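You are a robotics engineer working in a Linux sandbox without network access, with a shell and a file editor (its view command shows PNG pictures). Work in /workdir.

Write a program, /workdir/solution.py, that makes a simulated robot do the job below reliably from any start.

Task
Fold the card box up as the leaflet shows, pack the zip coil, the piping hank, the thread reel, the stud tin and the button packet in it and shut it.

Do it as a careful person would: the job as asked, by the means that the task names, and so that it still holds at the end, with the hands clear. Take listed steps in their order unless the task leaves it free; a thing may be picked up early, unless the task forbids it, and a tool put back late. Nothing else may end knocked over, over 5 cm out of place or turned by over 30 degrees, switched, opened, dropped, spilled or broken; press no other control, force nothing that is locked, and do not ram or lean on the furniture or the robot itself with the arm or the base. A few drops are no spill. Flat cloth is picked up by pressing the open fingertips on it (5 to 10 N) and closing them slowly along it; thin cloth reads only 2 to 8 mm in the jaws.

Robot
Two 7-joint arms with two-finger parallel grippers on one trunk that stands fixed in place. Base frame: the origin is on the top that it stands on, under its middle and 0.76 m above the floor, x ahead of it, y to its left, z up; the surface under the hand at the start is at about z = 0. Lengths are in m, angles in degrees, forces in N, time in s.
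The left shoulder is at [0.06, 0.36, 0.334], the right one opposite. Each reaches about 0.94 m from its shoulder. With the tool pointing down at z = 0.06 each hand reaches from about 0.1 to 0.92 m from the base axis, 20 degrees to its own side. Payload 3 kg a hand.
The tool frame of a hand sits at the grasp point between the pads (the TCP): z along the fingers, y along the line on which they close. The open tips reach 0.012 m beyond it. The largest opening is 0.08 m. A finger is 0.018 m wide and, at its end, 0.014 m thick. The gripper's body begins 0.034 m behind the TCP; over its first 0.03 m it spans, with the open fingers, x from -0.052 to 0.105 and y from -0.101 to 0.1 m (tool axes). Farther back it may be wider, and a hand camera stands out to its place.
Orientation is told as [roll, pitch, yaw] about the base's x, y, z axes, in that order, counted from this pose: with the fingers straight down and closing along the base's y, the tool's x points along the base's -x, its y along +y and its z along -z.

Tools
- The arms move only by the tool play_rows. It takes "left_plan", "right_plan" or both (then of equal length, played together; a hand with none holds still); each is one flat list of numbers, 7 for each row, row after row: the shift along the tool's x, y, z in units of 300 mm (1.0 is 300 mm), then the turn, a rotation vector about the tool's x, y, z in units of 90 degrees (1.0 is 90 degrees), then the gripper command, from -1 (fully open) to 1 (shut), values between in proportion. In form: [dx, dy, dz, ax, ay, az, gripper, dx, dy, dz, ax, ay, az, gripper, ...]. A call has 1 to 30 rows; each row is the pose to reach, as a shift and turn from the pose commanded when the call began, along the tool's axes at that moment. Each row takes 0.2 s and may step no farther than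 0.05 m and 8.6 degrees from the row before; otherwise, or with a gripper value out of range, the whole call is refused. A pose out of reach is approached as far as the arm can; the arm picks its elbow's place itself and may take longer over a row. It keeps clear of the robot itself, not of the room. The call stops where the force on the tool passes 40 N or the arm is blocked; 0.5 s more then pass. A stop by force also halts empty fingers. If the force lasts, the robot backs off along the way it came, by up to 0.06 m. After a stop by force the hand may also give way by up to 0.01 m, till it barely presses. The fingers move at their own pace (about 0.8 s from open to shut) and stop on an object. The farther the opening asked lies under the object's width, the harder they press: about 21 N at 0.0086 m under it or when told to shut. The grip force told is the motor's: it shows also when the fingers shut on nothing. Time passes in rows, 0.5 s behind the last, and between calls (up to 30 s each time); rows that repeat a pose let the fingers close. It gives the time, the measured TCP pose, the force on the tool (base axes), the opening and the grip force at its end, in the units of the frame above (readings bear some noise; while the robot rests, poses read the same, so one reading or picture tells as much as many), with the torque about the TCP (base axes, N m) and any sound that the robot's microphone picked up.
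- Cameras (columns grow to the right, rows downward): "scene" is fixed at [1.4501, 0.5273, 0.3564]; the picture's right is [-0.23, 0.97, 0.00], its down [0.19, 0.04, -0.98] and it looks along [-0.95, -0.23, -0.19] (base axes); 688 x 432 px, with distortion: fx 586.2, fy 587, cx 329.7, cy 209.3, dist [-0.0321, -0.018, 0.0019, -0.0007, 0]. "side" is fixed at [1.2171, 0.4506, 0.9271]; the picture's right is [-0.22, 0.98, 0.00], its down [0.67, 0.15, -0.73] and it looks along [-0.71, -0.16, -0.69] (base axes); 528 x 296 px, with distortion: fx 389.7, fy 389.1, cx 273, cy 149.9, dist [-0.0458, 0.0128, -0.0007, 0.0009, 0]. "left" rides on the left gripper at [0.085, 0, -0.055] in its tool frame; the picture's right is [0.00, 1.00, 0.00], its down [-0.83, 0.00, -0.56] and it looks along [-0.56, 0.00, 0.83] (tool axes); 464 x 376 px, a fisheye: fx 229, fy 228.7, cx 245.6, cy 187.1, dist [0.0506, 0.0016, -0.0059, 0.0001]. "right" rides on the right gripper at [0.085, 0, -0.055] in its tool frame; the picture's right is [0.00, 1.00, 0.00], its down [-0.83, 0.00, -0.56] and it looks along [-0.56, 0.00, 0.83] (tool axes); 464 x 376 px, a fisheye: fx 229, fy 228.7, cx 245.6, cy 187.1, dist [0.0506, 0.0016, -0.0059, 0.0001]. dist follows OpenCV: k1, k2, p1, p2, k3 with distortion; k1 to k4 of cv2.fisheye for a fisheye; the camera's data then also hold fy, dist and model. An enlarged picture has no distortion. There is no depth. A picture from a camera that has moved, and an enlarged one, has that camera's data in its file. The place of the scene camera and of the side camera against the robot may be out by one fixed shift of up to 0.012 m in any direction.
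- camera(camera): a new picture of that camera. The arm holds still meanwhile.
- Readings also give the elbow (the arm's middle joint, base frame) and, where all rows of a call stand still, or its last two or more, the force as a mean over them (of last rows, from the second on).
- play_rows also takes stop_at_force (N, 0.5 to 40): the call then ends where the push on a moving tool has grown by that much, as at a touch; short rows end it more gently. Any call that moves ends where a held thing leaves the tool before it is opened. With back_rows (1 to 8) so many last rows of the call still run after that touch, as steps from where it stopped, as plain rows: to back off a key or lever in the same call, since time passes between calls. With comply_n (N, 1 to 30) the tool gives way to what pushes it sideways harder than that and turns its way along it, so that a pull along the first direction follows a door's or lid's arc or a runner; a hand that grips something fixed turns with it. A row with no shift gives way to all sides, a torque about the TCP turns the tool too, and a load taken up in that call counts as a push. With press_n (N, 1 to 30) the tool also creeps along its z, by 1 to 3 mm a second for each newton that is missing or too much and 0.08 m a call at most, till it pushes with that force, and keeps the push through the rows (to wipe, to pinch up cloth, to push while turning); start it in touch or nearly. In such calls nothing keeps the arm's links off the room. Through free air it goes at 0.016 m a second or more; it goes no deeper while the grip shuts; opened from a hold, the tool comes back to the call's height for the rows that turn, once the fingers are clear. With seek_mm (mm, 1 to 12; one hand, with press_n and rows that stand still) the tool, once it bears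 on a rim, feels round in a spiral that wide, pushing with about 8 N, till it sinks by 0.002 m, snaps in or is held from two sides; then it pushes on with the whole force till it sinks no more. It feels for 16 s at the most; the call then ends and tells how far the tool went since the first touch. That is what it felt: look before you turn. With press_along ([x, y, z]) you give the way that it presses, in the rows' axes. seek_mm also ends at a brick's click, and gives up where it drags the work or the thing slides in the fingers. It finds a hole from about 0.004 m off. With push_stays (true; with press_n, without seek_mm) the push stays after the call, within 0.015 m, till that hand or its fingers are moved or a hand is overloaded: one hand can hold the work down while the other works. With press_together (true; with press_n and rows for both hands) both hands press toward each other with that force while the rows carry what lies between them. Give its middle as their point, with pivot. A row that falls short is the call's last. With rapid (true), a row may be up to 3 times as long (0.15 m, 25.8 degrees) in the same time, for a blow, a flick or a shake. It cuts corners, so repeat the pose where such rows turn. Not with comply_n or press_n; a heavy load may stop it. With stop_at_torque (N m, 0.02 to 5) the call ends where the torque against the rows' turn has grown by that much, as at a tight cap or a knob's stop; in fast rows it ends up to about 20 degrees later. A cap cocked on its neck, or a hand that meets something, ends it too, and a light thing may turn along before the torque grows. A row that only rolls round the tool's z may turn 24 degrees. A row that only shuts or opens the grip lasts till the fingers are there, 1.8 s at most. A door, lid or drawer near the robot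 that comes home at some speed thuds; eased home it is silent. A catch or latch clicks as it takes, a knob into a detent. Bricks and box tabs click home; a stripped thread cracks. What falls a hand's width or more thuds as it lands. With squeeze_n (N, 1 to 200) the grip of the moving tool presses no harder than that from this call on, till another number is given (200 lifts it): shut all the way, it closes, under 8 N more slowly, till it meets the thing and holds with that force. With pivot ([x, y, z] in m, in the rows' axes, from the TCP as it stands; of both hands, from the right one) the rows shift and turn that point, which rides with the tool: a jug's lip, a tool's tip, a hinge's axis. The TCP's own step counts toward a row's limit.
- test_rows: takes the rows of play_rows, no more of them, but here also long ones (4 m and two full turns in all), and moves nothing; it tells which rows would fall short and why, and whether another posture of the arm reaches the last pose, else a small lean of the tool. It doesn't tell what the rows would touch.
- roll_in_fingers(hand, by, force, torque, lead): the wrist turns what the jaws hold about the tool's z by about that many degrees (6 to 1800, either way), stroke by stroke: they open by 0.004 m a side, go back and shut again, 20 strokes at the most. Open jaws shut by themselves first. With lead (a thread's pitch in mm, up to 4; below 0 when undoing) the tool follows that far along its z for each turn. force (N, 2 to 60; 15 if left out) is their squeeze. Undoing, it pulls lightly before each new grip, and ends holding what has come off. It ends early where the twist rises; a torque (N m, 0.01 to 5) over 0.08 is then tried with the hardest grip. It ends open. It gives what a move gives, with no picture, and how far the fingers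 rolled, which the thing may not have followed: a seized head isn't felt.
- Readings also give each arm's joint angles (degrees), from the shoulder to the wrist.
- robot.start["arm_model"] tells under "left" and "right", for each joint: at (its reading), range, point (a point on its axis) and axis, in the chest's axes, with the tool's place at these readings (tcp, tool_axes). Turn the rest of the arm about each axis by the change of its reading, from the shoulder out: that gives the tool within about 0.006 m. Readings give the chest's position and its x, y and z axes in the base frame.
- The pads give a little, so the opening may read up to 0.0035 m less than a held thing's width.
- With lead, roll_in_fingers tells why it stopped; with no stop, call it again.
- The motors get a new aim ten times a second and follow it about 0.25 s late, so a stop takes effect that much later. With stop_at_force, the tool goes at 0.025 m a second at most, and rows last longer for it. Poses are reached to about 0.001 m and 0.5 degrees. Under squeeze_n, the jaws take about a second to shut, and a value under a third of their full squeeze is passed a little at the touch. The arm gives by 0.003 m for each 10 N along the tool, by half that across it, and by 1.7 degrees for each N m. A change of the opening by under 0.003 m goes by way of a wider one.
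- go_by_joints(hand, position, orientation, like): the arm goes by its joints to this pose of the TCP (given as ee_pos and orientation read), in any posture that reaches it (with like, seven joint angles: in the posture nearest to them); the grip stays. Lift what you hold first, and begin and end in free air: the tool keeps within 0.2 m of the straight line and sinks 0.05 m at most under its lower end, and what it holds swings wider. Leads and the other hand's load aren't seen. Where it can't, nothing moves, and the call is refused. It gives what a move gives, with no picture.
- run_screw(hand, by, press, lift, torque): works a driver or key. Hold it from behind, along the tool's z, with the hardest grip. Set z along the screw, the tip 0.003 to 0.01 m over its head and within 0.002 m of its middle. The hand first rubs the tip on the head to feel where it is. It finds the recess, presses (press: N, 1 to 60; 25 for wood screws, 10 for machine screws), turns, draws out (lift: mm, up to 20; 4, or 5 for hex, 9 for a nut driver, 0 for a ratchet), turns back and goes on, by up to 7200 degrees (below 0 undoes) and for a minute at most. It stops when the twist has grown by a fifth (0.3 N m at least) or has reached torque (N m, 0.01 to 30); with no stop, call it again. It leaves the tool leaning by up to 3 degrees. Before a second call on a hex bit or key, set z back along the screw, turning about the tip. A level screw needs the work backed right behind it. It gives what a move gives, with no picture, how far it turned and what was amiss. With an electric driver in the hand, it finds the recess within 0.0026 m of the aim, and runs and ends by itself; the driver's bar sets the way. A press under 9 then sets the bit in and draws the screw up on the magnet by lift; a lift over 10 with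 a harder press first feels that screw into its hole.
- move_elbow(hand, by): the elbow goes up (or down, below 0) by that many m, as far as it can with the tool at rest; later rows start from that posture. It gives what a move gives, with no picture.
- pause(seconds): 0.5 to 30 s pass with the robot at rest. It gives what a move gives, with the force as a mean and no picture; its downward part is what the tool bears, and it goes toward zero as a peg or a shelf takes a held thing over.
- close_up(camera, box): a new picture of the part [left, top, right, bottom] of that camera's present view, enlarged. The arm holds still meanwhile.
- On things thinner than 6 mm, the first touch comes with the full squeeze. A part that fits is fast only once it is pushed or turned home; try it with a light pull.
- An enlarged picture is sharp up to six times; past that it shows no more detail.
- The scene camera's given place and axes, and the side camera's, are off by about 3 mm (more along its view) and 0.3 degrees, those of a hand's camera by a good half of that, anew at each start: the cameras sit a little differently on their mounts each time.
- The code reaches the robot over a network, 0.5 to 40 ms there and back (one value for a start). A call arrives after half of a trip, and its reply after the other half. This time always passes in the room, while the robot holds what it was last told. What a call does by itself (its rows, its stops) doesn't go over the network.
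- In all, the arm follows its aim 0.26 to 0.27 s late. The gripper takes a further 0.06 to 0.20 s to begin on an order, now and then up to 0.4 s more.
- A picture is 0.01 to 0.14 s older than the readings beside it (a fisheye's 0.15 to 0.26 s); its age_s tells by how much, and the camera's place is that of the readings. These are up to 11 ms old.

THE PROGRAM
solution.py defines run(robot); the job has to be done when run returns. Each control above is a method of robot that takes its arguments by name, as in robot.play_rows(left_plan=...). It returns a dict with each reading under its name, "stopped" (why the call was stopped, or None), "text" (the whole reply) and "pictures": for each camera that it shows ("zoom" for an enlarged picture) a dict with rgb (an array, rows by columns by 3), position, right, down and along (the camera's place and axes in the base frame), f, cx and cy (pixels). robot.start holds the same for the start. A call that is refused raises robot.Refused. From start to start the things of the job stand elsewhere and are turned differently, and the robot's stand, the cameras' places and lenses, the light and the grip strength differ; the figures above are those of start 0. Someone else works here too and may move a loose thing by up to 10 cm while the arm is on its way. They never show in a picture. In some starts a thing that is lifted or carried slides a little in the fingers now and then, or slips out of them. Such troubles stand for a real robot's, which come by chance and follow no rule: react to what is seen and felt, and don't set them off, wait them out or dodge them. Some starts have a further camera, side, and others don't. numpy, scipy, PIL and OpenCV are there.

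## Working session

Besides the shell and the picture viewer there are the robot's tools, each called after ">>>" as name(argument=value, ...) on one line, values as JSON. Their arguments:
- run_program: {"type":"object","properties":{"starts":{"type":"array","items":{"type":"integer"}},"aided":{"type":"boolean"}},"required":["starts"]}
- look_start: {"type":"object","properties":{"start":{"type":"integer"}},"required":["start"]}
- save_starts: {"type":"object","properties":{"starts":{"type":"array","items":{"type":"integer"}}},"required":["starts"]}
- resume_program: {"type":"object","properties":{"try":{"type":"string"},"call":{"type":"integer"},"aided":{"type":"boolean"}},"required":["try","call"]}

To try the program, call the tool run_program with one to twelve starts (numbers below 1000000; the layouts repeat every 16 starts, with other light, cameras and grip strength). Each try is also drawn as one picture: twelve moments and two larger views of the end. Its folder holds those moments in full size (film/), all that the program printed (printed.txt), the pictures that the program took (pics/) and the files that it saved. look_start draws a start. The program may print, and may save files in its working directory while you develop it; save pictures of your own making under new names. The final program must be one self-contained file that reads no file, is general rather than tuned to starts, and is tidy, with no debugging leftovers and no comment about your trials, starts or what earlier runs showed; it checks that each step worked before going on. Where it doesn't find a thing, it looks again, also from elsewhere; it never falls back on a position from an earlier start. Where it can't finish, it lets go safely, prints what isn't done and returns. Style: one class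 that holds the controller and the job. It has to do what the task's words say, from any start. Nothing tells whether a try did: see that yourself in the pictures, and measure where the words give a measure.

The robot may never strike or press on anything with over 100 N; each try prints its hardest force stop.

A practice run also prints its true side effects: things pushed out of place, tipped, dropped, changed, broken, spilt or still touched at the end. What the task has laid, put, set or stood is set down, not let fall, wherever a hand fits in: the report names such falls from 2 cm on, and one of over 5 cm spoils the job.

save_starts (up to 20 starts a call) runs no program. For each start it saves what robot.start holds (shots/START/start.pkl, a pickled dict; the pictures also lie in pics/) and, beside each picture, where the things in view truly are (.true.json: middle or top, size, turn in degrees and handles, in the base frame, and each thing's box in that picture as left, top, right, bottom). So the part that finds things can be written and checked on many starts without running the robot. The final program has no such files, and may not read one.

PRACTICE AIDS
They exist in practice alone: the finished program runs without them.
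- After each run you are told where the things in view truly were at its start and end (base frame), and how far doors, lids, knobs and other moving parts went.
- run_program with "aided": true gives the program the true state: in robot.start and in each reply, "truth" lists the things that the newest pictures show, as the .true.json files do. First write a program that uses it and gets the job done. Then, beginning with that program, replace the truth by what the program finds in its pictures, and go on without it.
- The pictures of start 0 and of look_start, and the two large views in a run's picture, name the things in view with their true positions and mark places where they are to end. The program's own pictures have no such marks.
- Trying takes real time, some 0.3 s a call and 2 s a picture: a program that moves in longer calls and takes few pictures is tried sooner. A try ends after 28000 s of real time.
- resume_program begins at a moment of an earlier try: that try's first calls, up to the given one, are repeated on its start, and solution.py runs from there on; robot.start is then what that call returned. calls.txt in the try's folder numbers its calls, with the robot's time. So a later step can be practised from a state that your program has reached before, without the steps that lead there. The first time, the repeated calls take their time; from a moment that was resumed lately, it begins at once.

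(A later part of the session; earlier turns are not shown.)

```bash
cd /workdir; cat src/2_card.py
```

```text
# -------------------------------------------------------------------------------------------------------------- card

def rectangle(x0, x1, y0, y1):
    return [(x0, y0), (x1, y0), (x1, y1), (x0, y1)]


def blank():
    """The panels of the flat blank, in mm: parent, a point of the crease, the way out from it, outline."""
    panels = {"floor": (None, (0, 0), (1, 0), rectangle(-86.5, 86.5, -101.5, 101.5)),
              "front wall": ("floor", (86.5, 0), (1, 0), rectangle(86.5, 139.5, -103, 103)),
              "wall top": ("front wall", (139.5, 0), (1, 0), rectangle(139.5, 146.5, -99, 99)),
              "inner wall": ("wall top", (146.5, 0), (1, 0), rectangle(146.5, 197.5, -98, 98)),
              "back wall": ("floor", (-86.5, 0), (-1, 0), rectangle(-139.5, -86.5, -103, 103)),
              "lid": ("back wall", (-139.5, 0), (-1, 0), rectangle(-304, -139.5, -96, 96)),
              "tuck": ("lid", (-304, 0), (-1, 0), [(-304, -93), (-304, 93), (-353, 82), (-353, -82)])}
    for side, s in (("left", -1), ("right", 1)):
        panels[f"{side} side"] = ("floor", (0, 101.5 * s), (0, s), rectangle(-83.5, 83.5, 101.5 * s, 154.5 * s))
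        panels[f"{side} wing"] = ("lid", (-238, 96 * s), (0, s),
                                  [(-146, 96 * s), (-299, 96 * s), (-281, 143.5 * s), (-195, 143.5 * s)])
        for end, e in (("front", 1), ("back", -1)):
            outline = [(83.5, 104.5), (143, 104.5), (143, 143), (124, 153), (83.5, 153)]
            panels[f"{side} {end} ear"] = (f"{side} side", (83.5 * e, 128.7 * s), (e, 0), [(x * e, y * s) for x, y in outline])
    return {name: (parent, np.r_[point, 1.5] / 1000, np.r_[way, 0.0], np.array(outline) / 1000)
            for name, (parent, point, way, outline) in panels.items()}


PANELS = blank()
SIDES = ("left side", "right side")
CARD = 0.003
WALL = 0.053
BOUNDS = {name: (np.r_[outline.min(0), 0], np.r_[outline.max(0), CARD]) for name, (*_, outline) in PANELS.items()}
# A wall that is raised by the edge of a panel farther out: the second crease and that panel.
CHAINS = {"front wall": ("wall top", "inner wall"), "back wall": ("lid", "lid")}
SLOT_X, SLOT_SPAN = 0.0808, 0.074
# The folds in their order: how far the hand takes each, how the card then comes to rest, and the least that will do.
EARS = ("left front ear", "right front ear", "left back ear", "right back ear")
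FOLDS = ([(name, 176, {name: 88}, 72) for name in SIDES] + [(name, 150, {name: 76}, 60) for name in EARS]
         + [("front wall", 115, {"front wall": 44, "wall top": 13, "inner wall": 0}, 30),
            ("inner wall", 180, dict.fromkeys(("front wall", "wall top", "inner wall", *SIDES, *EARS[:2]), 90), 80),
            ("tuck", 182, {"tuck": 90}, 70), ("left wing", 182, {"left wing": 90}, 85), ("right wing", 182, {"right wing": 90}, 85),
            ("back wall", 125, {"back wall": 44, "lid": 14}, 30)])
OVERFOLD, SPRUNG, LEAST = ({fold[0]: fold[i] for fold in FOLDS} for i in (1, 2, 3))


def panel_frames(angles):
    """Rotation and shift of every panel in the box's frame."""
    frames = {}
    for name, (parent, point, way, _) in PANELS.items():
        if parent is None:
            frames[name] = np.eye(3), np.zeros(3)
        else:
            fold, (rotation, shift) = turn((way[1], -way[0], 0), angles.get(name, 0)), frames[parent]
            frames[name] = rotation @ fold, shift + rotation @ (point - fold @ point)
    return frames


def raised_blocks(angles):
    return {name: (rotation, shift, *BOUNDS[name]) for name, (rotation, shift) in panel_frames(angles).items()
            if rotation[2, 2] < 0.995}


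def crease(name, angles):
    """A point of a panel's crease, the crease's axis, and the way out and the normal that the panel has unfolded."""
    parent, point, way, _ = PANELS[name]
    rotation, shift = panel_frames(angles)[parent]
    return shift + rotation @ point, rotation @ cross(way, Z), rotation @ way, rotation @ Z


def reach_of(name):
    """How far the edge by which a panel is raised lies from its crease."""
    _, point, way, _ = PANELS[name]
    return ((PANELS[CHAINS.get(name, (name,))[-1]][3] - point[:2]) @ way[:2]).max()


def card_rim(angles):
    """Points along the edges of all panels."""
    points = []
    for name, (rotation, shift) in panel_frames(angles).items():
        outline = np.c_[PANELS[name][3], np.full(len(PANELS[name][3]), CARD / 2)]
        for a, b in zip(outline, np.roll(outline, -1, 0)):
            points.append(shift + np.linspace(a, b, int(norm(b - a) / 0.035) + 1, endpoint=False) @ rotation.T)
    return np.vstack(points)


def hand_room(points, rotation, width, blocks, touched=()):
    """Clearance of the hand from the table and from raised panels; the fingers may meet those in `touched`."""
    cloud = np.vstack([BODY, finger_points(width)]) @ rotation.T
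    body = np.arange(len(cloud)) < len(BODY)
    room = points[..., 2] + cloud[body, 2].min() - 0.004
    for name, (frame, shift, low, high) in blocks.items():
        top = shift[2] + np.maximum(frame[2] * low, frame[2] * high).sum()
        near = (cloud[:, 2] + points[..., 2].min() < top + 0.012) & (body | (name not in touched))
        if near.any():
            room = np.minimum(room, block_distance(points[..., None, :] + cloud[near], (frame, shift, low, high)).min(-1))
    return room


def first_touch(cloud, way, name, angles):
    """How far the points go along a way till they meet a panel (NaN if they pass it)."""
    (rotation, shift), (low, high) = panel_frames(angles)[name], BOUNDS[name]
    local, way = (cloud - shift) @ rotation, way @ rotation
    way = np.where(np.abs(way) < 1e-9, 1e-9, way)
    a, b = (low - local) / way, (high - local) / way
    enter, leave = np.minimum(a, b).max(1), np.maximum(a, b).min(1)
    return enter[enter <= leave].min() if (enter <= leave).any() else np.nan


# ------------------------------------------------------------------------------------------------ how folds are made

def option(poses, merit, **details):
    """One way for a hand to do a step: it comes down on the first of the poses and passes through the others."""
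    return dict(poses=[(above(poses[0][0]), poses[0][1])] + poses, merit=merit, **details)


def bundle(options, width=0.0):
    return dict(options=options, width=width, merit=np.array([o["merit"] for o in options]),
                points=np.array([[p for p, _ in o["poses"]] for o in options]),
                rotations=np.array([[r for _, r in o["poses"]] for o in options]))


def hold_options(spots, states, yaws=range(0, 360, 45)):
    """Shut fingers pressing the card on the table at one of the spots (x, y, merit), clear of the card in all states.

    A side that stands loose may be leaned outwards a little.
    """
    blocks = [raised_blocks({**state, **{side: 70 for side in SIDES if 70 < state[side] == states[0][side] and state["inner wall"] < 80}})
              for state in states]
    options = []
    for rotation, lean in leanings(yaws, (-35, -20, 0, 20, 35), (0, -14, 14) if "tuck" in blocks[0] else (0,)):
        points = np.array([(x, y, CARD) for x, y, _ in spots]) - lowest_point(SHUT_FINGERS @ rotation.T)
        rooms = np.min([hand_room(points, rotation, 0, b) for b in blocks], 0)
        options += [option([(point, rotation)], spot[2] + min(room, 0.01) - 0.0002 * lean)
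                    for point, room, spot in zip(points, rooms, spots) if room > 0.004]
    return bundle(options)


def clamp_options(states, along):
    """Jaws that pinch a side wall near the front and lean out of the way of the lid; better on the side of `along`."""
    options, blocks = [], [raised_blocks(state) for state in states]
    for (side, s), flip, lean, x in itertools.product(zip(SIDES, (-1, 1)), (1, -1), (30, 42, 54), (0.03, 0.045)):
        pose = np.array([x, s * 0.1015, 0.043]), turn(Y, lean) @ pointing_down(flip * Y)
        room = min(hand_room(*pose, 0.01, b, (side,)) for b in blocks)
        if room > 0.003:
            options.append(option([pose], min(room, 0.012) - 0.05 * abs(along - s * 0.1), pinch=True))
    return bundle(options, 0.03)


def flap_state(angles, name, angle):
    if name in CHAINS:
        return {**angles, CHAINS[name][1]: 0, name: min(angle, 90), CHAINS[name][0]: max(angle - 90, 0)}
    return {**angles, name: angle}


def edge_height(name, angle):
    a = np.radians(angle)
    return CARD / 2 + reach_of(name) * np.sin(a) - CARD / 2 * np.cos(a)


def flap_pose(angles, name, style, angle):
    """The pose of the shut hand when it has pushed a flap up by its edge, and then over, to that angle."""
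    point, axis, out, _ = crease(name, angles)
    rotation, along = turn(axis, -style["lean"] * np.interp(angle, [45, 110], [0, 1])) @ style["upright"], style["along"]
    cloud = SHUT_FINGERS @ rotation.T
    sole = cloud[SHUT_FINGERS[:, 2] > TIP - 0.0001]
    lead = lowest_point(sole[sole @ out < (sole @ out).min() + 0.001])
    foot, length, a = (point + axis * along) * [1, 1, 0], reach_of(name), np.radians(angle)
    state, panel = flap_state(angles, name, angle), CHAINS.get(name, (name,))[-1]
    if name in CHAINS and angle > 90:
        radial, normal = Z * np.sin(a) + out * np.cos(a), out * np.sin(a) - Z * np.cos(a)
        return foot + Z * (WALL + CARD / 2) + radial * (length - WALL - 0.014) + normal * 0.002 - lead, rotation
    deepest = 0.016 if name in CHAINS else 0.009
    skim = 0.0014 if name == "back wall" else 0.0005
    bite = np.interp(angle, [33, 55], [min(edge_height(name, angles[name]) - skim, deepest), deepest])
    height = min(edge_height(name, min(angle, 90)) - bite, length - 0.0125)
    lever = length - np.interp(angle, [135, 165], [0.011, 0.011 if name in SIDES else 0.018])
    pressed = CARD / 2 + lever * np.sin(a)
    if angle > 90:
        height = min(height, pressed)
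    if angle <= 120:
        start = foot + out * (length + 0.05) + Z * height - lead
        return start - out * first_touch(start + cloud - Z * 0.0005, -out, panel, state), rotation
    start = foot + out * lever * np.cos(a) * min(1, height / pressed) + Z * 0.1 - lead
    return start - Z * first_touch(start + cloud, -Z, panel, state), rotation


def flap_job(angles, name):
    """Raising a flat flap: one pair of bundles for each point of its edge, the holder in line with it."""
    (point, axis, out, _), goal = crease(name, angles), OVERFOLD[name]
    alongs, backs, asides = {"side": ((-0.055, 0, 0.055), (0.1, 0.135, 0.168), (0,)),
                             "wall": ((-0.055, 0, 0.055), (0.125, 0.145, 0.16), (-0.02, 0, 0.02)),
                             "tuck": ((-0.05, 0, 0.05), (0.125, 0.145), (-0.035, 0, 0.035)),
                             "wing": ((0,), (0.1, 0.13, 0.16), (-0.015, 0, 0.015))}[name.split()[-1]]
    keys = (20, 40, 57, 74, 90, (90 + goal) / 2) if name == "back wall" else (45, 90, (90 + goal) / 2)[:2 + (name in CHAINS)]
    keys = [angles[name]] + [key for key in keys if key > angles[name] + 5] + [goal]
    states = [flap_state(angles, name, key) for key in keys]
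    blocks = [raised_blocks(state) for state in states]
    touched = [other for other in PANELS if name in (other, PANELS[other][0])] + list(CHAINS.get(name, ())) + ["tuck"]
    rotations = [(turn(out, lean) @ pointing_down(flip * axis), -0.0002 * abs(lean))
                 for flip in (1, -1) for lean in (-15, -8, 0, 8, 15)]
    if name not in CHAINS:
        rotations += [(turn(out, lean) @ pointing_down(flip * out), -0.0002 * abs(lean) - 0.008)
                      for flip in (1, -1) for lean in (-40, -30, -15, 0, 15, 30, 40)]
    pairs = []
    for along in alongs:
        options = []
        for (upright, merit), lean in itertools.product(rotations, (0, 15, 32) if name in CHAINS else (0,) if name in SIDES else (0, 15)):
            style = dict(upright=upright, along=along, lean=lean)
            poses = [flap_pose(angles, name, style, key) for key in keys]
            poses[0] = poses[0][0] + out * 0.006, poses[0][1]
            if np.isfinite([p for p, _ in poses]).all():
                room = min(hand_room(*pose, 0, b, touched) for pose, b in zip(poses, blocks))
                if room > (-0.006 if name == "back wall" else 0.002):
                    options.append(option(poses, merit + min(room, 0.01), style=style))
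        held = [(*(point + axis * (along + aside) - out * back)[:2], -0.2 * abs(aside) - 0.05 * back) for back in backs for aside in asides]
        hold = clamp_options(states, axis[1] * along) if name == "back wall" else hold_options(held, states)
        pairs.append((bundle(options), hold))
    return dict(pairs=pairs, states=states + [flap_state(angles, name, angle) for angle in (20, 70) if angle > angles[name]],
                yaws=(50, 999) if PANELS[name][0] == "lid" else (-999, 999))


def ear_state(angles, name, angle, side_angle=85):
    return {**angles, name: angle, PANELS[name][0]: side_angle}


def ear_pose(angles, name, style, angle, side_angle=85):
    """The pose of the hand that pinches an ear by its top edge and so also holds its side nearly upright."""
    side, point, way, _ = PANELS[name]
    (rotation, shift), up = panel_frames(ear_state(angles, name, angle, side_angle))[name], PANELS[side][2]
    axes = np.stack([cross(style["flip"] * Z, -up), style["flip"] * Z, -up], 1) @ turn(Y, style["lean"])
    return shift + rotation @ (point + 0.044 * way + 0.017 * up), rotation @ axes


def ear_job(angles, name):
    keys = np.linspace(angles[name], OVERFOLD[name], 5)
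    states = [ear_state(angles, name, key) for key in keys]
    blocks = [raised_blocks(state) for state in states]
    options = []
    for flip, lean in itertools.product((1, -1), (-14, 0, 14)):
        style = dict(flip=flip, lean=lean)
        poses = [ear_pose(angles, name, style, key) for key in keys]
        if min(hand_room(*pose, CARD, b, (name, PANELS[name][0])) for pose, b in zip(poses, blocks)) > 0.002:
            options.append(option(poses, -0.0005 * abs(lean), style=style))
    hinge = crease(name, angles)[0][:2]
    flat = [x for x, panel in ((-0.22, "lid"), (-0.17, "lid"), (-0.115, "back wall"), (-0.05, "floor"), (0, "floor"), (0.05, "floor"),
                               (0.115, "front wall"), (0.17, "inner wall")) if panel not in blocks[0]]
    spots = [(x, y, 0) for x in flat for y in (-0.07, 0, 0.07) if 0.16 < norm(hinge - (x, y)) < 0.32]
    return dict(pairs=[(bundle(options, 0.05), hold_options(spots, states[::4], range(0, 360, 60)))], states=states[::2])


def jaw_point(x, z, width, along):
    """Where the hand stands over the front wall when the pad nearer the lid has its lower edge at (x, z), all in mm."""
    return np.array([x + width / 2, along, z]) / 1000 + Z * TIP


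def roll_path(along):
    """The way of the jaw that takes the inner wall over the ears and down, while the other one passes outside the wall.

    From level on it slides towards the crease, so that its friction doesn't drag the front wall against the ears.
    """
    rising = [(101 + r * np.cos(a), 1.5 + r * np.sin(a)) for r, a in zip((96, 96, 96, 97, 98, 100), np.radians([18, 30, 45, 60, 75, 88]))]
    over = [(101 - r * np.sin(a), 56 + r * np.cos(a)) for r, a in zip((47, 49, 52, 55), np.radians([18, 36, 54, 72]))]
    return [jaw_point(x, z, 50, along) for x, z in rising + over + [(51, 58), (57, 43), (58.5, 30), (58.5, 13)]]


def roll_job(angles):
    options = [option([(roll_path(along)[i], pointing_down(flip * X)) for i in (0, 5, 9, -1)], -abs(along) * 0.0001, along=along)
               for flip in (1, -1) for along in (-20, 0, 20)]
    state = flap_state(angles, "front wall", 180)
    spots = [(x, y, 0.05 * x - 0.1 * abs(y)) for x in (-0.17, -0.115, -0.065) for y in (-0.06, 0, 0.06)]
    return dict(pairs=[(bundle(options, 0.05), hold_options(spots, [state]))], states=[state])


def fold_job(angles, name):
    return roll_job(angles) if name == "inner wall" else (ear_job if name in EARS else flap_job)(angles, name)


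def shut_path(angles):
    """The way of the open hand that shuts the lid: the rear finger pushes it, the front one steers the tuck in."""
    corner = 1000 * crease("tuck", angles)[0][[0, 2]]
    arc = [(-93 + r * np.cos(a), 55.5 + r * np.sin(a)) for r, a in zip((140, 138, 132, 122, 105), np.radians([95, 80, 65, 50, 37]))]
    stops = [corner + (-18, 40), corner + (-18, -14)] + [p for p in arc if p[0] > corner[0]] + [(-9.5, 98), (-9.5, 76), (4, 66), (4, 58)]
    return [jaw_point(x, z, 80, 0) for x, z in stops]


def shut_job(angles):
    path = shut_path(angles)
    options = [dict(poses=[(path[i], turn(X, lean) @ pointing_down(flip * X)) for i in (0, 1, 3, -4, -1)], merit=-0.0005 * abs(lean))
               for flip in (1, -1) for lean in (0,)]
    return dict(pairs=[(bundle(options, 0.08), None)], states=[angles] + [{**angles, "back wall": 85, "lid": b} for b in (15, 50)])


# What is packed, in order: its width between the jaws, its other side (None if it is round), its height, its spot in the box.
GOODS = {"thread reel": (0.038, None, 0.028, (-0.001, 0.012)),
         "piping hank": (0.052, 0.066, 0.024, (-0.037, -0.043)),
         "button packet": (0.055, 0.040, 0.024, (-0.048, 0.041)),
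         "zip coil": (0.050, None, 0.026, (0.041, -0.043)),
         "stud tin": (0.050, None, 0.022, (0.041, 0.043))}
GRIP_HEIGHT = 0.024


def pack_job(angles):
    spots = [np.r_[spot, CARD + GRIP_HEIGHT] for *_, spot in GOODS.values()]
    options = [option([(spot, pointing_down(flip * Y)) for spot in spots], 0) for flip in (1, -1)]
    return dict(pairs=[(bundle(options, 0.06), None)], states=[angles], hands=("left",), yaws=(-100, 100))


def grip_options(angles):
    """Grips by which the box can be slid: across the two slots while it is flat, then on a wall."""
    grips = []
    if max(angles["left side"], angles["right side"]) < 55:
        for rotation, lean in leanings((0, 180), (-42, -33, 33, 42)):
            point = np.array([SLOT_X, 0, CARD]) - lowest_point(finger_points(0.079, 0.003) @ rotation.T)
            grips.append(dict(pose=(point, rotation), merit=0, panel="floor", width=0.079))
    walls = [name for name in ("left side", "right side") if angles[name] >= 55] + ["front wall"] * (angles["inner wall"] > 80)
    for name in walls:
        point, axis, out, normal = crease(name, angles)
        a = np.radians(angles[name])
        middle = point + 0.032 * (out * np.cos(a) + normal * np.sin(a)) + Z * 0.01 - out * 0.0035 * (name == "front wall")
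        for along, flip, lean in itertools.product((-0.04, 0, 0.04), (1, -1), (-30, -15, 0, 15, 30)):
            grips.append(dict(pose=(middle + axis * along, turn(out, lean) @ pointing_down(flip * out)),
                              merit=-0.0002 * abs(lean), panel=name, width=0.04))
    blocks = raised_blocks(angles)
    return [g for g in grips if hand_room(*g["pose"], g["width"], blocks, (g["panel"], "wall top", "inner wall")) > 0.002]
```

```bash
cd /workdir; cat src/4_motion.py
```

```text
# -------------------------------------------------------------------------------------------------------- controller

LATTICE = np.stack(np.meshgrid(np.arange(0.12, 0.47, 0.015), np.arange(0.07, 0.54, 0.015), np.arange(-186, 181, 6),
                               indexing="ij"), -1)


class BoxPacker:
    """The controller and the job. A stopped move raises InterruptedError, a step that can't be done RuntimeError."""

    def __init__(self, robot):
        self.robot = robot
        self.readings = dict(robot.start)
        self.aim = {hand: self.pose(hand) for hand in HANDS}
        self.opening = {hand: min(self.readings[f"{hand}_grip_width"], 0.08) for hand in HANDS}
        self.random = np.random.default_rng(0)
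        self.busy, self.gripping, self.shunned = [], set(), []
        self.place = None
        self.angles = dict.fromkeys(PANELS, 0.0)
        self.leaflet = self.leaflet_foot = self.tray = self.table_edge = None

    # ------------------------------------------------------------------------------------------ readings and moves

    def call(self, control, **arguments):
        reply = getattr(self.robot, control)(**arguments)
        self.readings.update(reply)
        return reply

    def pose(self, hand):
        rotation = Rotation.from_euler("xyz", self.readings[f"{hand}_orientation"], degrees=True).as_matrix() @ DOWN
        return np.array(self.readings[f"{hand}_ee_pos"]), rotation

    def joints(self, hand):
        return np.radians(SIGNS[hand] * self.readings[f"{hand}_joint angles"] + OFFSETS)

    def force(self, hand):
        return np.array(self.readings[f"{hand}_force"])

    def on_table(self, point, rotation=np.eye(3)):
        """A pose given in the box's frame, in the base frame."""
        frame, origin = place_frame(self.place)
        return origin + frame @ point, frame @ rotation

    def play(self, hand, rows, **options):
        """Plays rows of (point, rotation, opening)."""
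        for first in range(0, len(rows), 30):
            part, (origin, axes) = rows[first:first + 30], self.aim[hand]
            plan = [np.r_[axes.T @ (p - origin) / 0.3, Rotation.from_matrix(axes.T @ r).as_rotvec() / (np.pi / 2), 1 - w / 0.04]
                    for p, r, w in part]
            reply = self.call("play_rows", **{f"{hand}_plan": np.concatenate(plan).tolist()}, **options)
            self.aim[hand], self.opening[hand] = part[-1][:2], part[-1][2]
            if reply["stopped"] or "out of reach" in reply["text"]:
                self.aim.update({h: self.pose(h) for h in HANDS if h == hand or "force" in (reply["stopped"] or "")})
                raise InterruptedError(reply["stopped"] or "out of reach")

    def move(self, hand, *stops, step=0.04, **options):
        """Goes straight from stop to stop; each is a point or a dict of `point`, `rotation`, `opening`, `step`."""
        (point, rotation), opening, rows = self.aim[hand], self.opening[hand], []
        for stop in stops:
            stop = stop if isinstance(stop, dict) else dict(point=stop)
            goal, facing, opening = stop.get("point", point), stop.get("rotation", rotation), stop.get("opening", opening)
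            spin = Rotation.from_matrix(rotation.T @ facing).as_rotvec()
            count = max(1, int(np.ceil(max(norm(goal - point) / stop.get("step", step), np.degrees(norm(spin)) / 8))))
            rows += [(point + (goal - point) * k, rotation @ Rotation.from_rotvec(spin * k).as_matrix(), opening)
                     for k in np.arange(1, count + 1) / count]
            point, rotation = goal, facing
        self.play(hand, rows, **options)

    def grip(self, hand, opening, rows=4, **options):
        self.play(hand, [(*self.aim[hand], opening)] * rows, **options)

    def push(self, hand, way, newtons, step):
        """Creeps along a way until the hand pushes with that force; tells whether it does."""
        for _ in range(6):
            missing = newtons + self.force(hand) @ way
            if missing < 1.5 + 0.04 * newtons:
                return True
            self.move(hand, self.aim[hand][0] + way * np.clip(missing / 3000, 0.001, 0.0035), step=step)
        return False

    def take(self, hand, rows=5, squeeze=200):
        """Shuts the jaws and gives the width of what they hold."""
        self.gripping.add(hand)
        self.grip(hand, 0, rows, squeeze_n=squeeze)
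        return self.readings[f"{hand}_grip_width"]

    def let_go(self):
        """Opens what grips and lifts the hands that are at work, the one that came last first."""
        for _ in range(6):
            try:
                while self.busy:
                    hand = self.busy[-1]
                    if hand in self.gripping:
                        width = self.readings[f"{hand}_grip_width"]
                        self.grip(hand, min(max(width + 0.009, 0.03), 0.08), 3, squeeze_n=200)
                        self.gripping.remove(hand)
                    point = self.pose(hand)[0]
                    self.move(hand, dict(point=point + Z * 0.003, step=0.004), above(point))
                    self.busy.pop()
                return
            except InterruptedError:
                continue
        self.busy.clear()

    # -------------------------------------------------------------------------------------------------- clearances

    def room_for_spheres(self, centres, radii):
        """Clearance of spheres on a forearm or hand from the leaflet, the tray, the robot's pole and its feet."""
        x, y, z = np.moveaxis(centres, -1, 0)
        room = np.minimum(block_distance(centres, self.leaflet) - 0.01, block_distance(centres, self.tray))
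        room = np.minimum(room, np.hypot(x + 0.11 * z, y) - np.where(z < 0.16, 0.075, 0.04))
        to_foot = np.sqrt((x - FOOT["left"][0]) ** 2 + (np.abs(y) - FOOT["left"][1]) ** 2 + np.maximum(z - 0.12, 0) ** 2)
        walls = np.minimum(np.minimum(x + 0.3, 0.85 - x), np.minimum(y + 0.53, 0.8 - y))
        return (np.minimum(np.minimum(room, to_foot - 0.107), walls) - radii).min(-1)

    def room_for_arm(self, hand, spheres, blocks):
        """Clearance of an arm from the room, both shoulders and the tall parts of the box."""
        links = ARM & ~PALM
        room = np.minimum(self.room_for_spheres(spheres[..., ARM, :], RADII[ARM]), (spheres[..., links, 2] - RADII[links]).min(-1) - 0.07)
        room = np.minimum(room, sphere_gap(spheres[..., WRIST, :], RADII[WRIST], spheres[..., SHOULDER, :], RADII[SHOULDER]) + 0.006)
        shoulder = FOOT[OTHER[hand]] + np.outer((0.17, 0.25, 0.333), Z)
        room = np.minimum(room, sphere_gap(spheres[..., ARM, :], RADII[ARM], shoulder, np.full(3, 0.06)))
        for block in blocks:
            room = np.minimum(room, (block_distance(spheres[..., links, :], block) - RADII[links]).min(-1))
        return room

    @staticmethod
    def card_blocks(place, states, least_height=0.0):
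        frame, origin = place_frame(place)
        return [(frame @ r, origin + frame @ s, low, high) for state in states for r, s, low, high in raised_blocks(state).values()
                if s[2] + np.maximum(r[2] * low, r[2] * high).sum() > least_height]

    def room_for_box(self, places, rim):
        """Clearance of the card's rim at the places. What lies flat passes under the robot's foot and pole."""
        yaw = np.radians(places[..., 2:])
        c, s = np.cos(yaw), np.sin(yaw)
        x, y = places[..., :1] + c * rim[:, 0] - s * rim[:, 1], places[..., 1:2] + s * rim[:, 0] + c * rim[:, 1]
        ground = np.stack([x, y, 0 * x], -1)
        room = np.minimum(block_distance(ground, self.leaflet_foot), block_distance(ground + np.outer(rim[:, 2], Z), self.tray))
        up = rim[:, 2] > 0.008
        behind, aside = FOOT["left"][0] - x[..., up], y[..., up] - FOOT["left"][1]
        to_foot = np.hypot(behind - np.clip(behind, 0, 0.1), aside) - 0.078 - 0.3 * np.clip(behind, 0, 0.06)
        room[..., up] = np.minimum(room[..., up], np.minimum(to_foot, np.hypot(x[..., up], y[..., up]) - 0.055))
        borne = self.table_edge - 0.035 - np.maximum(places[..., 1] - 0.04 * s[..., 0], places[..., 1] - 0.08 * s[..., 0])
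        return np.minimum(np.minimum(room, x + 0.23).min(-1), borne)

    # ---------------------------------------------------------------------------------------------------- postures

    def postures(self, hand, options, place, blocks, step=9.0, most=60, avoid=None):
        """Postures that carry a hand through options of a bundle: arrays of clearance, merit, option and joint path."""
        if not options["options"]:
            return None
        frame, origin = place_frame(place)
        points, rotations = origin + options["points"] @ frame.T, frame @ options["rotations"]
        palm = points[..., None, :] + SPHERES[PALM, 1:4] @ np.swapaxes(rotations, -1, -2)
        room = np.minimum(self.room_for_spheres(palm, RADII[PALM]),
                          self.room_for_spheres(tip_spheres(points, rotations, options["width"]), 0.012)).min(1)
        if avoid is not None:
            pressed = points[:, -1, 1] < self.table_edge - 0.015
            apart = sphere_gap(palm[:, -1, None, None], RADII[PALM], avoid[..., WRIST, :], RADII[WRIST]).min(2).max(1)
            room = np.where(pressed, np.minimum(room, apart), -1)
        wrist = norm(points - 0.207 * rotations[..., 2] - FOOT[hand] - 0.333 * Z).min(1)
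        rank = np.minimum(room, 0.018) + options["merit"] + 0.3 * np.minimum(wrist - 0.3, 0)
        chosen = [i for i in np.argsort(-rank) if room[i] > -0.003 and wrist[i] > 0.19][:most]
        if not chosen:
            return None
        joints, index = solve_arm(hand, points[chosen, 0], rotations[chosen, 0], step)
        index, (low, high) = np.array(chosen)[index], LIMITS[hand]
        clear, path = np.minimum(room[index], 0.018), np.zeros((len(index), 0, 7))
        for k in range(points.shape[1]):
            if not len(index):
                return None
            if k:
                joints, miss = follow(hand, joints, points[index, k], rotations[index, k])
                clear = np.where(miss > 0.003, -1, clear)
            slack = np.minimum(joints - low, high - joints)
            slack[:, 3] = np.minimum(2 * slack[:, 3], -0.6 - joints[:, 3])
            clear = np.minimum(clear, np.minimum(0.15 * (slack.min(1) - 0.06), self.room_for_arm(hand, arm_spheres(hand, joints), blocks)))
            path, good = np.concatenate([path, joints[:, None]], 1), clear > -0.003
            joints, index, clear, path = joints[good], index[good], clear[good], path[good]
        if not len(index):
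            return None
        start = path[:, 0]
        merit = (options["merit"][index] - 0.004 * start[:, 2] ** 2 - 0.002 * np.abs(start[:, 4]) - 0.008 * (np.abs(start[:, 1]) < 0.1)
                 - 0.001 * np.abs(start - self.joints(hand)).sum(1) + self.random.normal(0, 0.0005, len(index)))
        for posture in (q for name, q in self.shunned if name == hand):
            merit -= 0.02 * (np.abs(start - posture).max(1) < 0.3)
        return clear, merit, index, path

    def plan_hand(self, hand, work, hold, place, states):
        """The best postures for `hand` to do the work while the other one holds, or keeps away if `hold` is None."""
        other, blocks = OTHER[hand], self.card_blocks(place, states, 0.075)
        found = self.postures(hand, work, place, blocks)
        if found is None:
            return None
        clear, merit, index, path = found
        best = []
        for i in np.argsort(-clear - merit):
            if len(best) < 10 and all(np.abs(path[i, 0] - path[j, 0]).max() > 0.45 for j in best):
                best.append(i)
        spheres = arm_spheres(hand, path[best])
        if hold is None:
            idle = np.vstack([self.joints(other), PARKED[other]])
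            room = np.minimum(self.room_in_passing(other, idle, self.card_blocks(place, states)) + 0.01, 0.018)
            partner = room, np.r_[0.006, 0, 0, 0], None, idle[:, None]
        else:
            partner = self.postures(other, hold, place, blocks, 14.0, 36, spheres)
            if partner is None:
                return None
        partner_spheres, plan = arm_spheres(other, partner[3][:, -1])[:, ARM], None
        for i, poses in zip(best, spheres):
            both, alive = np.minimum(partner[0], clear[i]), np.arange(len(partner[0]))
            for pose in poses[::-1]:
                alive = alive[both[alive] + merit[i] + partner[1][alive] > (plan["score"] if plan else -0.1)]
                if len(alive):
                    both[alive] = np.minimum(both[alive], sphere_gap(partner_spheres[alive], RADII[ARM], pose, RADII))
            score = both[alive] + merit[i] + partner[1][alive] + 5 * np.minimum(both[alive], 0)
            if len(alive) and (plan is None or score.max() > plan["score"]):
                j = alive[score.argmax()]
                plan = dict(score=score.max(), clear=both[j], hand=hand, work=work["options"][index[i]],
                            hold=hold and hold["options"][partner[2][j]], postures={hand: path[i, 0], other: partner[3][j, 0]})
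        return plan

    def plan_job(self, job, place):
        plans = [self.plan_hand(hand, work, hold, place, job["states"])
                 for work, hold in job["pairs"] for hand in job.get("hands", HANDS)]
        return max((p for p in plans if p and p["clear"] > 0), key=lambda p: p["score"], default=None)

    def plan_alone(self, options, width=0.0, hands=HANDS):
        """The best way for one hand to follow one of the options, which are given in the base frame."""
        frame, origin = place_frame(self.place)
        local = [dict(o, poses=[(frame.T @ (p - origin), frame.T @ r) for p, r in o["poses"]]) for o in options]
        return self.plan_job(dict(pairs=[(bundle(local, width), None)], states=[self.angles], hands=hands), self.place)

    # ------------------------------------------------------------------------------------------------------ travel

    def room_in_passing(self, hand, joints, blocks, other=None):
        spheres, tool = arm_spheres(hand, joints), joint_frames(hand, joints)[:, 7]
        room = self.room_for_arm(hand, spheres, ())
        if other is not None:
            room = np.minimum(room, sphere_gap(spheres, RADII, arm_spheres(OTHER[hand], other), RADII))
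        tips = tip_spheres(tool[:, :3, 3], tool[:, :3, :3], self.opening[hand])
        centres, radii = np.concatenate([spheres[:, WRIST], tips], 1), np.r_[RADII[WRIST], np.full(4, 0.016)]
        room = np.minimum(room, np.minimum(self.room_for_spheres(tips, 0.016), (centres[..., 2] - radii).min(-1) - 0.045))
        for block in blocks:
            room = np.minimum(room, (block_distance(centres, block) - radii).min(-1) - 0.01)
        return room

    def wish(self, hand, joints, target):
        """A posture worth trying next: the hand shifted, the arm parked, or something on the way to the target."""
        kind, noise = self.random.integers(6), self.random.normal(0, 1, 7)
        if kind < 2:
            tool = joint_frames(hand, joints[None])[:, 7]
            joints = follow(hand, joints[None], tool[:, :3, 3] + 0.08 * noise[:3] + 0.1 * kind * Z, tool[:, :3, :3])[0][0]
        elif kind == 2:
            joints = np.r_[PARKED[hand][self.random.integers(len(PARKED[hand]))][:6], (joints[6] + target[6]) / 2]
        else:
            joints = joints + (target - joints) * self.random.uniform(0, 1.2) + 0.2 * (kind - 3) * noise
        return np.clip(joints, LIMITS[hand][0] + 0.1, LIMITS[hand][1] - 0.1)

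    def route(self, goal, direct):
        """Pairs of postures that lead to a goal with one arm moving at a time, found by growing a tree from either end."""
        ends, blocks = np.array([[self.joints(hand) for hand in HANDS], goal]), self.card_blocks(self.place, [self.angles])
        rooms = np.array([[self.room_in_passing(HANDS[i], end[i:i + 1], blocks, end[1 - i])[0] for i in (0, 1)] for end in ends])

        def advance(pair, i, posture):
            line = np.linspace(pair[i], posture, int(np.abs(posture - pair[i]).max() / 0.06) + 2)
            need = (rooms[:, i] + 0.03 * np.abs(line[:, None] - ends[:, i]).max(2)).min(1) - 0.003
            free = self.room_in_passing(HANDS[i], line, blocks, pair[1 - i]) > np.minimum(need, 0.012)
            moved = pair.copy()
            moved[i] = line[-1 if free.all() else max(free.argmin() - 2, 0)]
            return moved

        def join(a, b):
            for i in (0, 1):
                middle = advance(a, i, b[i])
                if (middle[i] == b[i]).all() and (advance(middle, 1 - i, b[1 - i]) == b).all():
                    return [middle, b]
            return None

        trees, path = [[[end]] for end in ends], [*ends] if direct and join(*ends) else None
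        for attempt in range(1200 * (rooms[1].min() > -0.01)):
            if path:
                break
            grown, met, i = trees[attempt % 2], trees[1 - attempt % 2], self.random.integers(2)
            branch = grown[int(len(grown) * self.random.uniform() ** 0.6)] if attempt % 10 > 1 else grown[0]
            node = advance(branch[-1], i, self.wish(HANDS[i], branch[-1][i], met[0][0][i]))
            if np.abs(node - branch[-1]).max() > 0.15 and abs(node[i, 1]) > 0.1:
                grown.append(branch + [node])
                for nearest in [min(met, key=lambda b: np.abs(b[-1] - node).sum()), met[self.random.integers(len(met))]]:
                    if not path and join(*(node, nearest[-1])[::-1 if attempt % 2 else 1]):
                        path = (grown[-1] + nearest[::-1])[::-1 if attempt % 2 else 1]
        route, at = path and [path[0]], 0
        while path and at < len(path) - 1:
            for k in range(len(path) - 1 if direct or at else 1, at, -1):
                steps = join(path[at], path[k])
                if steps:
                    break
            route, at = route + (steps or [path[k]]), k
        return route

    @staticmethod
    def legs(hand, start, goal):
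        """Splits a move by joints so that the tool keeps near a straight line in each leg."""
        for count in itertools.count(1):
            track = joint_frames(hand, np.linspace(start, goal, 8 * count + 1))[:, 7, :3, 3]
            parts = [track[8 * i:8 * i + 9] for i in range(count)]
            if all(norm(p - np.linspace(p[0], p[-1], 9)).max() < 0.12 and p[:, 2].min() > p[[0, -1], 2].min() - 0.03 for p in parts):
                break
        choices = [[start + (goal - start) * (i + d) / count for d in (0, -0.15, 0.15, -0.3, 0.3)] for i in range(1, count)]
        return [next((q for q in c if abs(q[1]) > 0.1), c[0]) for c in choices] + [goal]

    def travel(self, hand, start, goal):
        """Moves one arm by its joints and tells whether it kept to the way."""
        for posture in self.legs(hand, start, goal):
            tool = joint_frames(hand, posture)[7]
            try:
                reply = self.call("go_by_joints", hand=hand, position=tool[:3, 3].tolist(),
                                  orientation=Rotation.from_matrix(tool[:3, :3] @ DOWN).as_euler("xyz", degrees=True).tolist(),
                                  like=(SIGNS[hand] * (np.degrees(posture) - OFFSETS)).tolist())
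            except self.robot.Refused:
                return False
            self.aim[hand] = self.pose(hand) if reply["stopped"] else (tool[:3, 3], tool[:3, :3])
            if reply["stopped"] or np.abs(self.joints(hand) - posture).max() > 0.25:
                return False
        return True

    def take_postures(self, goals):
        """Brings both arms to their postures; where one refuses or strays, a new route is found from there."""
        for attempt in range(4):
            route = self.route([goals[hand] for hand in HANDS], attempt == 0)
            if route is None:
                break
            if all(self.travel(hand, a[i], b[i]) for a, b in zip(route, route[1:]) for i, hand in enumerate(HANDS)
                   if np.abs(b[i] - a[i]).max() > 0.01):
                return True
        self.shunned += list(goals.items())
        return False

    # --------------------------------------------------------------------------------------------- placing the box

    def box_ways(self):
        """The cost of sliding the box to each place of the lattice, and a function that gives the way there."""
        rim, nodes = card_rim(self.angles), LATTICE.reshape(-1, 3)
        room = np.concatenate([self.room_for_box(part, rim) for part in np.array_split(nodes, 20)])
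        least = min(self.room_for_box(self.place, rim) - 0.004, 0.002)
        toll = np.where(room > least, 1 + 300 * np.maximum(0.012 - room, 0), np.inf)
        grid, links = np.arange(len(nodes)).reshape(LATTICE.shape[:3]), []
        for step in [s for s in itertools.product((-1, 0, 1), repeat=3) if s > (0, 0, 0)]:
            a, b = (grid[tuple(slice(max(k * d, 0), n + min(k * d, 0)) for d, n in zip(step, grid.shape))].ravel() for k in (1, -1))
            cost = place_span(nodes[a], nodes[b]) * (toll[a] + toll[b]) / 2
            links.append(np.c_[a, b, cost][np.isfinite(cost)])
        near = np.flatnonzero((place_span(nodes, self.place) < 0.03) & np.isfinite(toll))
        links.append(np.c_[np.full(len(near), len(nodes)), near, (place_span(nodes[near], self.place) + 1e-6) * toll[near]])
        a, b, cost = np.vstack(links).T
        graph = sparse.csr_matrix((cost, (a.astype(int), b.astype(int))), shape=(len(nodes) + 1,) * 2)
        costs, previous = dijkstra(graph, directed=False, indices=len(nodes), return_predecessors=True)

        def way_to(node):
            way = []
            while node != len(nodes):
                way, node = [nodes[node]] + way, previous[node]
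            way, kept = np.array([self.place] + way), [0]
            rooms = np.minimum(self.room_for_box(way, rim), 0.011) - 0.001
            while kept[-1] < len(way) - 1:
                at = kept[-1]
                kept.append(next(k for k in range(len(way) - 1, at, -1) if k == at + 1 or (
                    self.room_for_box(place_line(way[at], way[k], 0.012), rim) > np.interp(
                        np.linspace(at, k, len(place_line(way[at], way[k], 0.012))), np.arange(len(way)), rooms)).all()))
            return np.vstack([way[:1]] + [place_line(way[a], way[b], 0.03)[1:] for a, b in zip(kept, kept[1:])])

        return costs[:-1], way_to

    def ease(self, job, places):
        """A quick guess at how well the arms can do a job at the places."""
        pairs = [(work, hold) for work, hold in job["pairs"] if work["options"] and (hold is None or hold["options"])]
        if not pairs:
            return np.zeros(len(places))
        work, hold = pairs[len(pairs) // 2]
        spots = [b["points"][:, 1:, :2].mean(0) for b in (work, hold or work)]
        yaw = np.radians(places[:, 2:])
        spots = [np.stack([places[:, :1] + np.cos(yaw) * s[:, 0] - np.sin(yaw) * s[:, 1],
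                           places[:, 1:2] + np.sin(yaw) * s[:, 0] + np.cos(yaw) * s[:, 1], 0 * yaw * s[:, 0]], -1) for s in spots]
        to_foot = [norm(s - FOOT["left"]).min(1) for s in spots]
        free = sum(np.minimum(block_distance(s, self.leaflet_foot).min(1), 0.1) for s in spots)
        leftwards = (spots[0].mean(1) - spots[1].mean(1)) @ (0.5, 0.85, 0)
        return 0.5 * free + np.max([np.minimum(to_foot[a], 0.32) + np.minimum(to_foot[1 - a], 0.22) + 0.25 * s * leftwards
                                    for a, s in ((0, 1), (1, -1))], 0)

    def find_place(self, job, rim, ahead):
        """The way to a place where the job, and if possible the jobs ahead, can be done with room to spare."""
        costs, way_to = self.box_ways()
        low, high = job.get("yaws", (-999, 999))
        nodes = np.flatnonzero(np.isfinite(costs) & (LATTICE[..., 2].ravel() > low) & (LATTICE[..., 2].ravel() < high))
        room = np.concatenate([self.room_for_box(part, rim) for part in np.array_split(LATTICE.reshape(-1, 3)[nodes], 20)])
        nodes, room = nodes[room > 0.007], room[room > 0.007]
        places = LATTICE.reshape(-1, 3)[nodes]
        promise = self.ease(job, places) + sum(0.5 * self.ease(j, places) for j in ahead) + np.minimum(room, 0.025) - 0.12 * costs[nodes]
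        best, best_worth = None, 0.0
        for attempt in range(min(90, len(places))):
            i = promise.argmax()
            span = place_span(places, places[i])
            promise -= np.where(span < 0.03, 1, 0.02 * np.exp(-span / 0.08))
            plan = self.plan_job(job, places[i])
            worth = plan and min(plan["clear"], room[i], 0.012) * (1 + sum(
                j.get("yaws", (-999,))[0] < places[i, 2] and self.plan_job(j, places[i]) is not None for j in ahead))
            if plan and worth > best_worth:
                best, best_worth = nodes[i], worth
            if best_worth >= np.interp(attempt, [0, 12, 30, 60], [0.011 * (1 + len(ahead)), 0.011, 0.008, 0.004]):
                break
        return None if best is None else way_to(best)

    def slide_box(self, way):
        """Slides the box along a way, in as many grips as that takes."""
        for _ in range(4):
            grips = grip_options(self.angles)
            for count in sorted({len(way), 2 * len(way) // 3 + 1, len(way) // 3 + 1, 3, 2} & set(range(2, len(way) + 1)))[::-1]:
                frames = [place_frame(place) for place in way[:count]]
                plan = self.plan_alone([option([(o + f @ g["pose"][0], f @ g["pose"][1]) for f, o in frames], g["merit"], grip=g)
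                                        for g in grips], 0.04)
                if plan:
                    break
            else:
                return
            if not self.take_postures(plan["postures"]):
                continue
            if not self.confirm_place():
                return
            with contextlib.suppress(InterruptedError):
                self.drag(plan["hand"], plan["work"]["grip"], way[1:count])
            self.let_go()
            self.locate_box()
            if count == len(way) or place_span(self.place, way[count - 1]) > 0.03:
                return
            way = np.vstack([self.place, way[count:]])

    def drag(self, hand, grip, places):
        point, rotation = self.on_table(*grip["pose"])
        self.busy.append(hand)
        self.move(hand, dict(point=above(point), rotation=rotation, opening=grip["width"]), squeeze_n=200)
        if grip["panel"] == "floor":
            self.move(hand, point + Z * 0.012, dict(point=point + Z * 0.001, step=0.004), dict(point=point - Z * 0.002, step=0.001))
            self.push(hand, -Z, 6, 0.001)
            self.gripping.add(hand)
            self.grip(hand, SLOT_SPAN - 0.008, 6, squeeze_n=12)
            held = abs(self.readings[f"{hand}_grip_width"] - SLOT_SPAN) < 0.003
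        else:
            self.move(hand, point, step=0.02)
            held = self.take(hand, squeeze=15) > 0.001
        if held:
            sunk = self.aim[hand][0] - point
            try:
                self.move(hand, *[dict(point=o + f @ grip["pose"][0] + sunk, rotation=f @ grip["pose"][1])
                                  for f, o in map(place_frame, places)], step=0.014)
            finally:
                point, rotation = self.pose(hand)
                frame = rotation @ grip["pose"][1].T
                yaw = np.degrees(np.arctan2(frame[1, 0], frame[0, 0]))
                self.place = np.r_[(point - frame @ grip["pose"][0])[:2], (yaw - places[-1, 2] + 180) % 360 - 180 + places[-1, 2]]

    def stage(self, make_job, ahead=()):
        """Brings the box and both arms to where a job can be done, and gives the plan for it."""
        for attempt in range(8):
            job = make_job()
            rim = np.unique(np.vstack([card_rim(state) for state in job["states"] + [self.angles]]).round(4), axis=0)
            low, high = job.get("yaws", (-999, 999))
            fits = self.room_for_box(self.place, rim) > 0.001 and low - 10 < self.place[2] < high + 10
            plan = self.plan_job(job, self.place) if fits else None
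            if plan is None or plan["clear"] < (0.005 if attempt == 0 else 0.001):
                way = self.find_place(job, rim, [make() for make in ahead] if attempt == 0 else [])
                if way is not None:
                    self.slide_box(way)
                    continue
                if plan is None:
                    break
            if plan and self.take_postures(plan["postures"]) and self.confirm_place():
                return plan
        raise RuntimeError("no place was found at which both hands reach the box")
```

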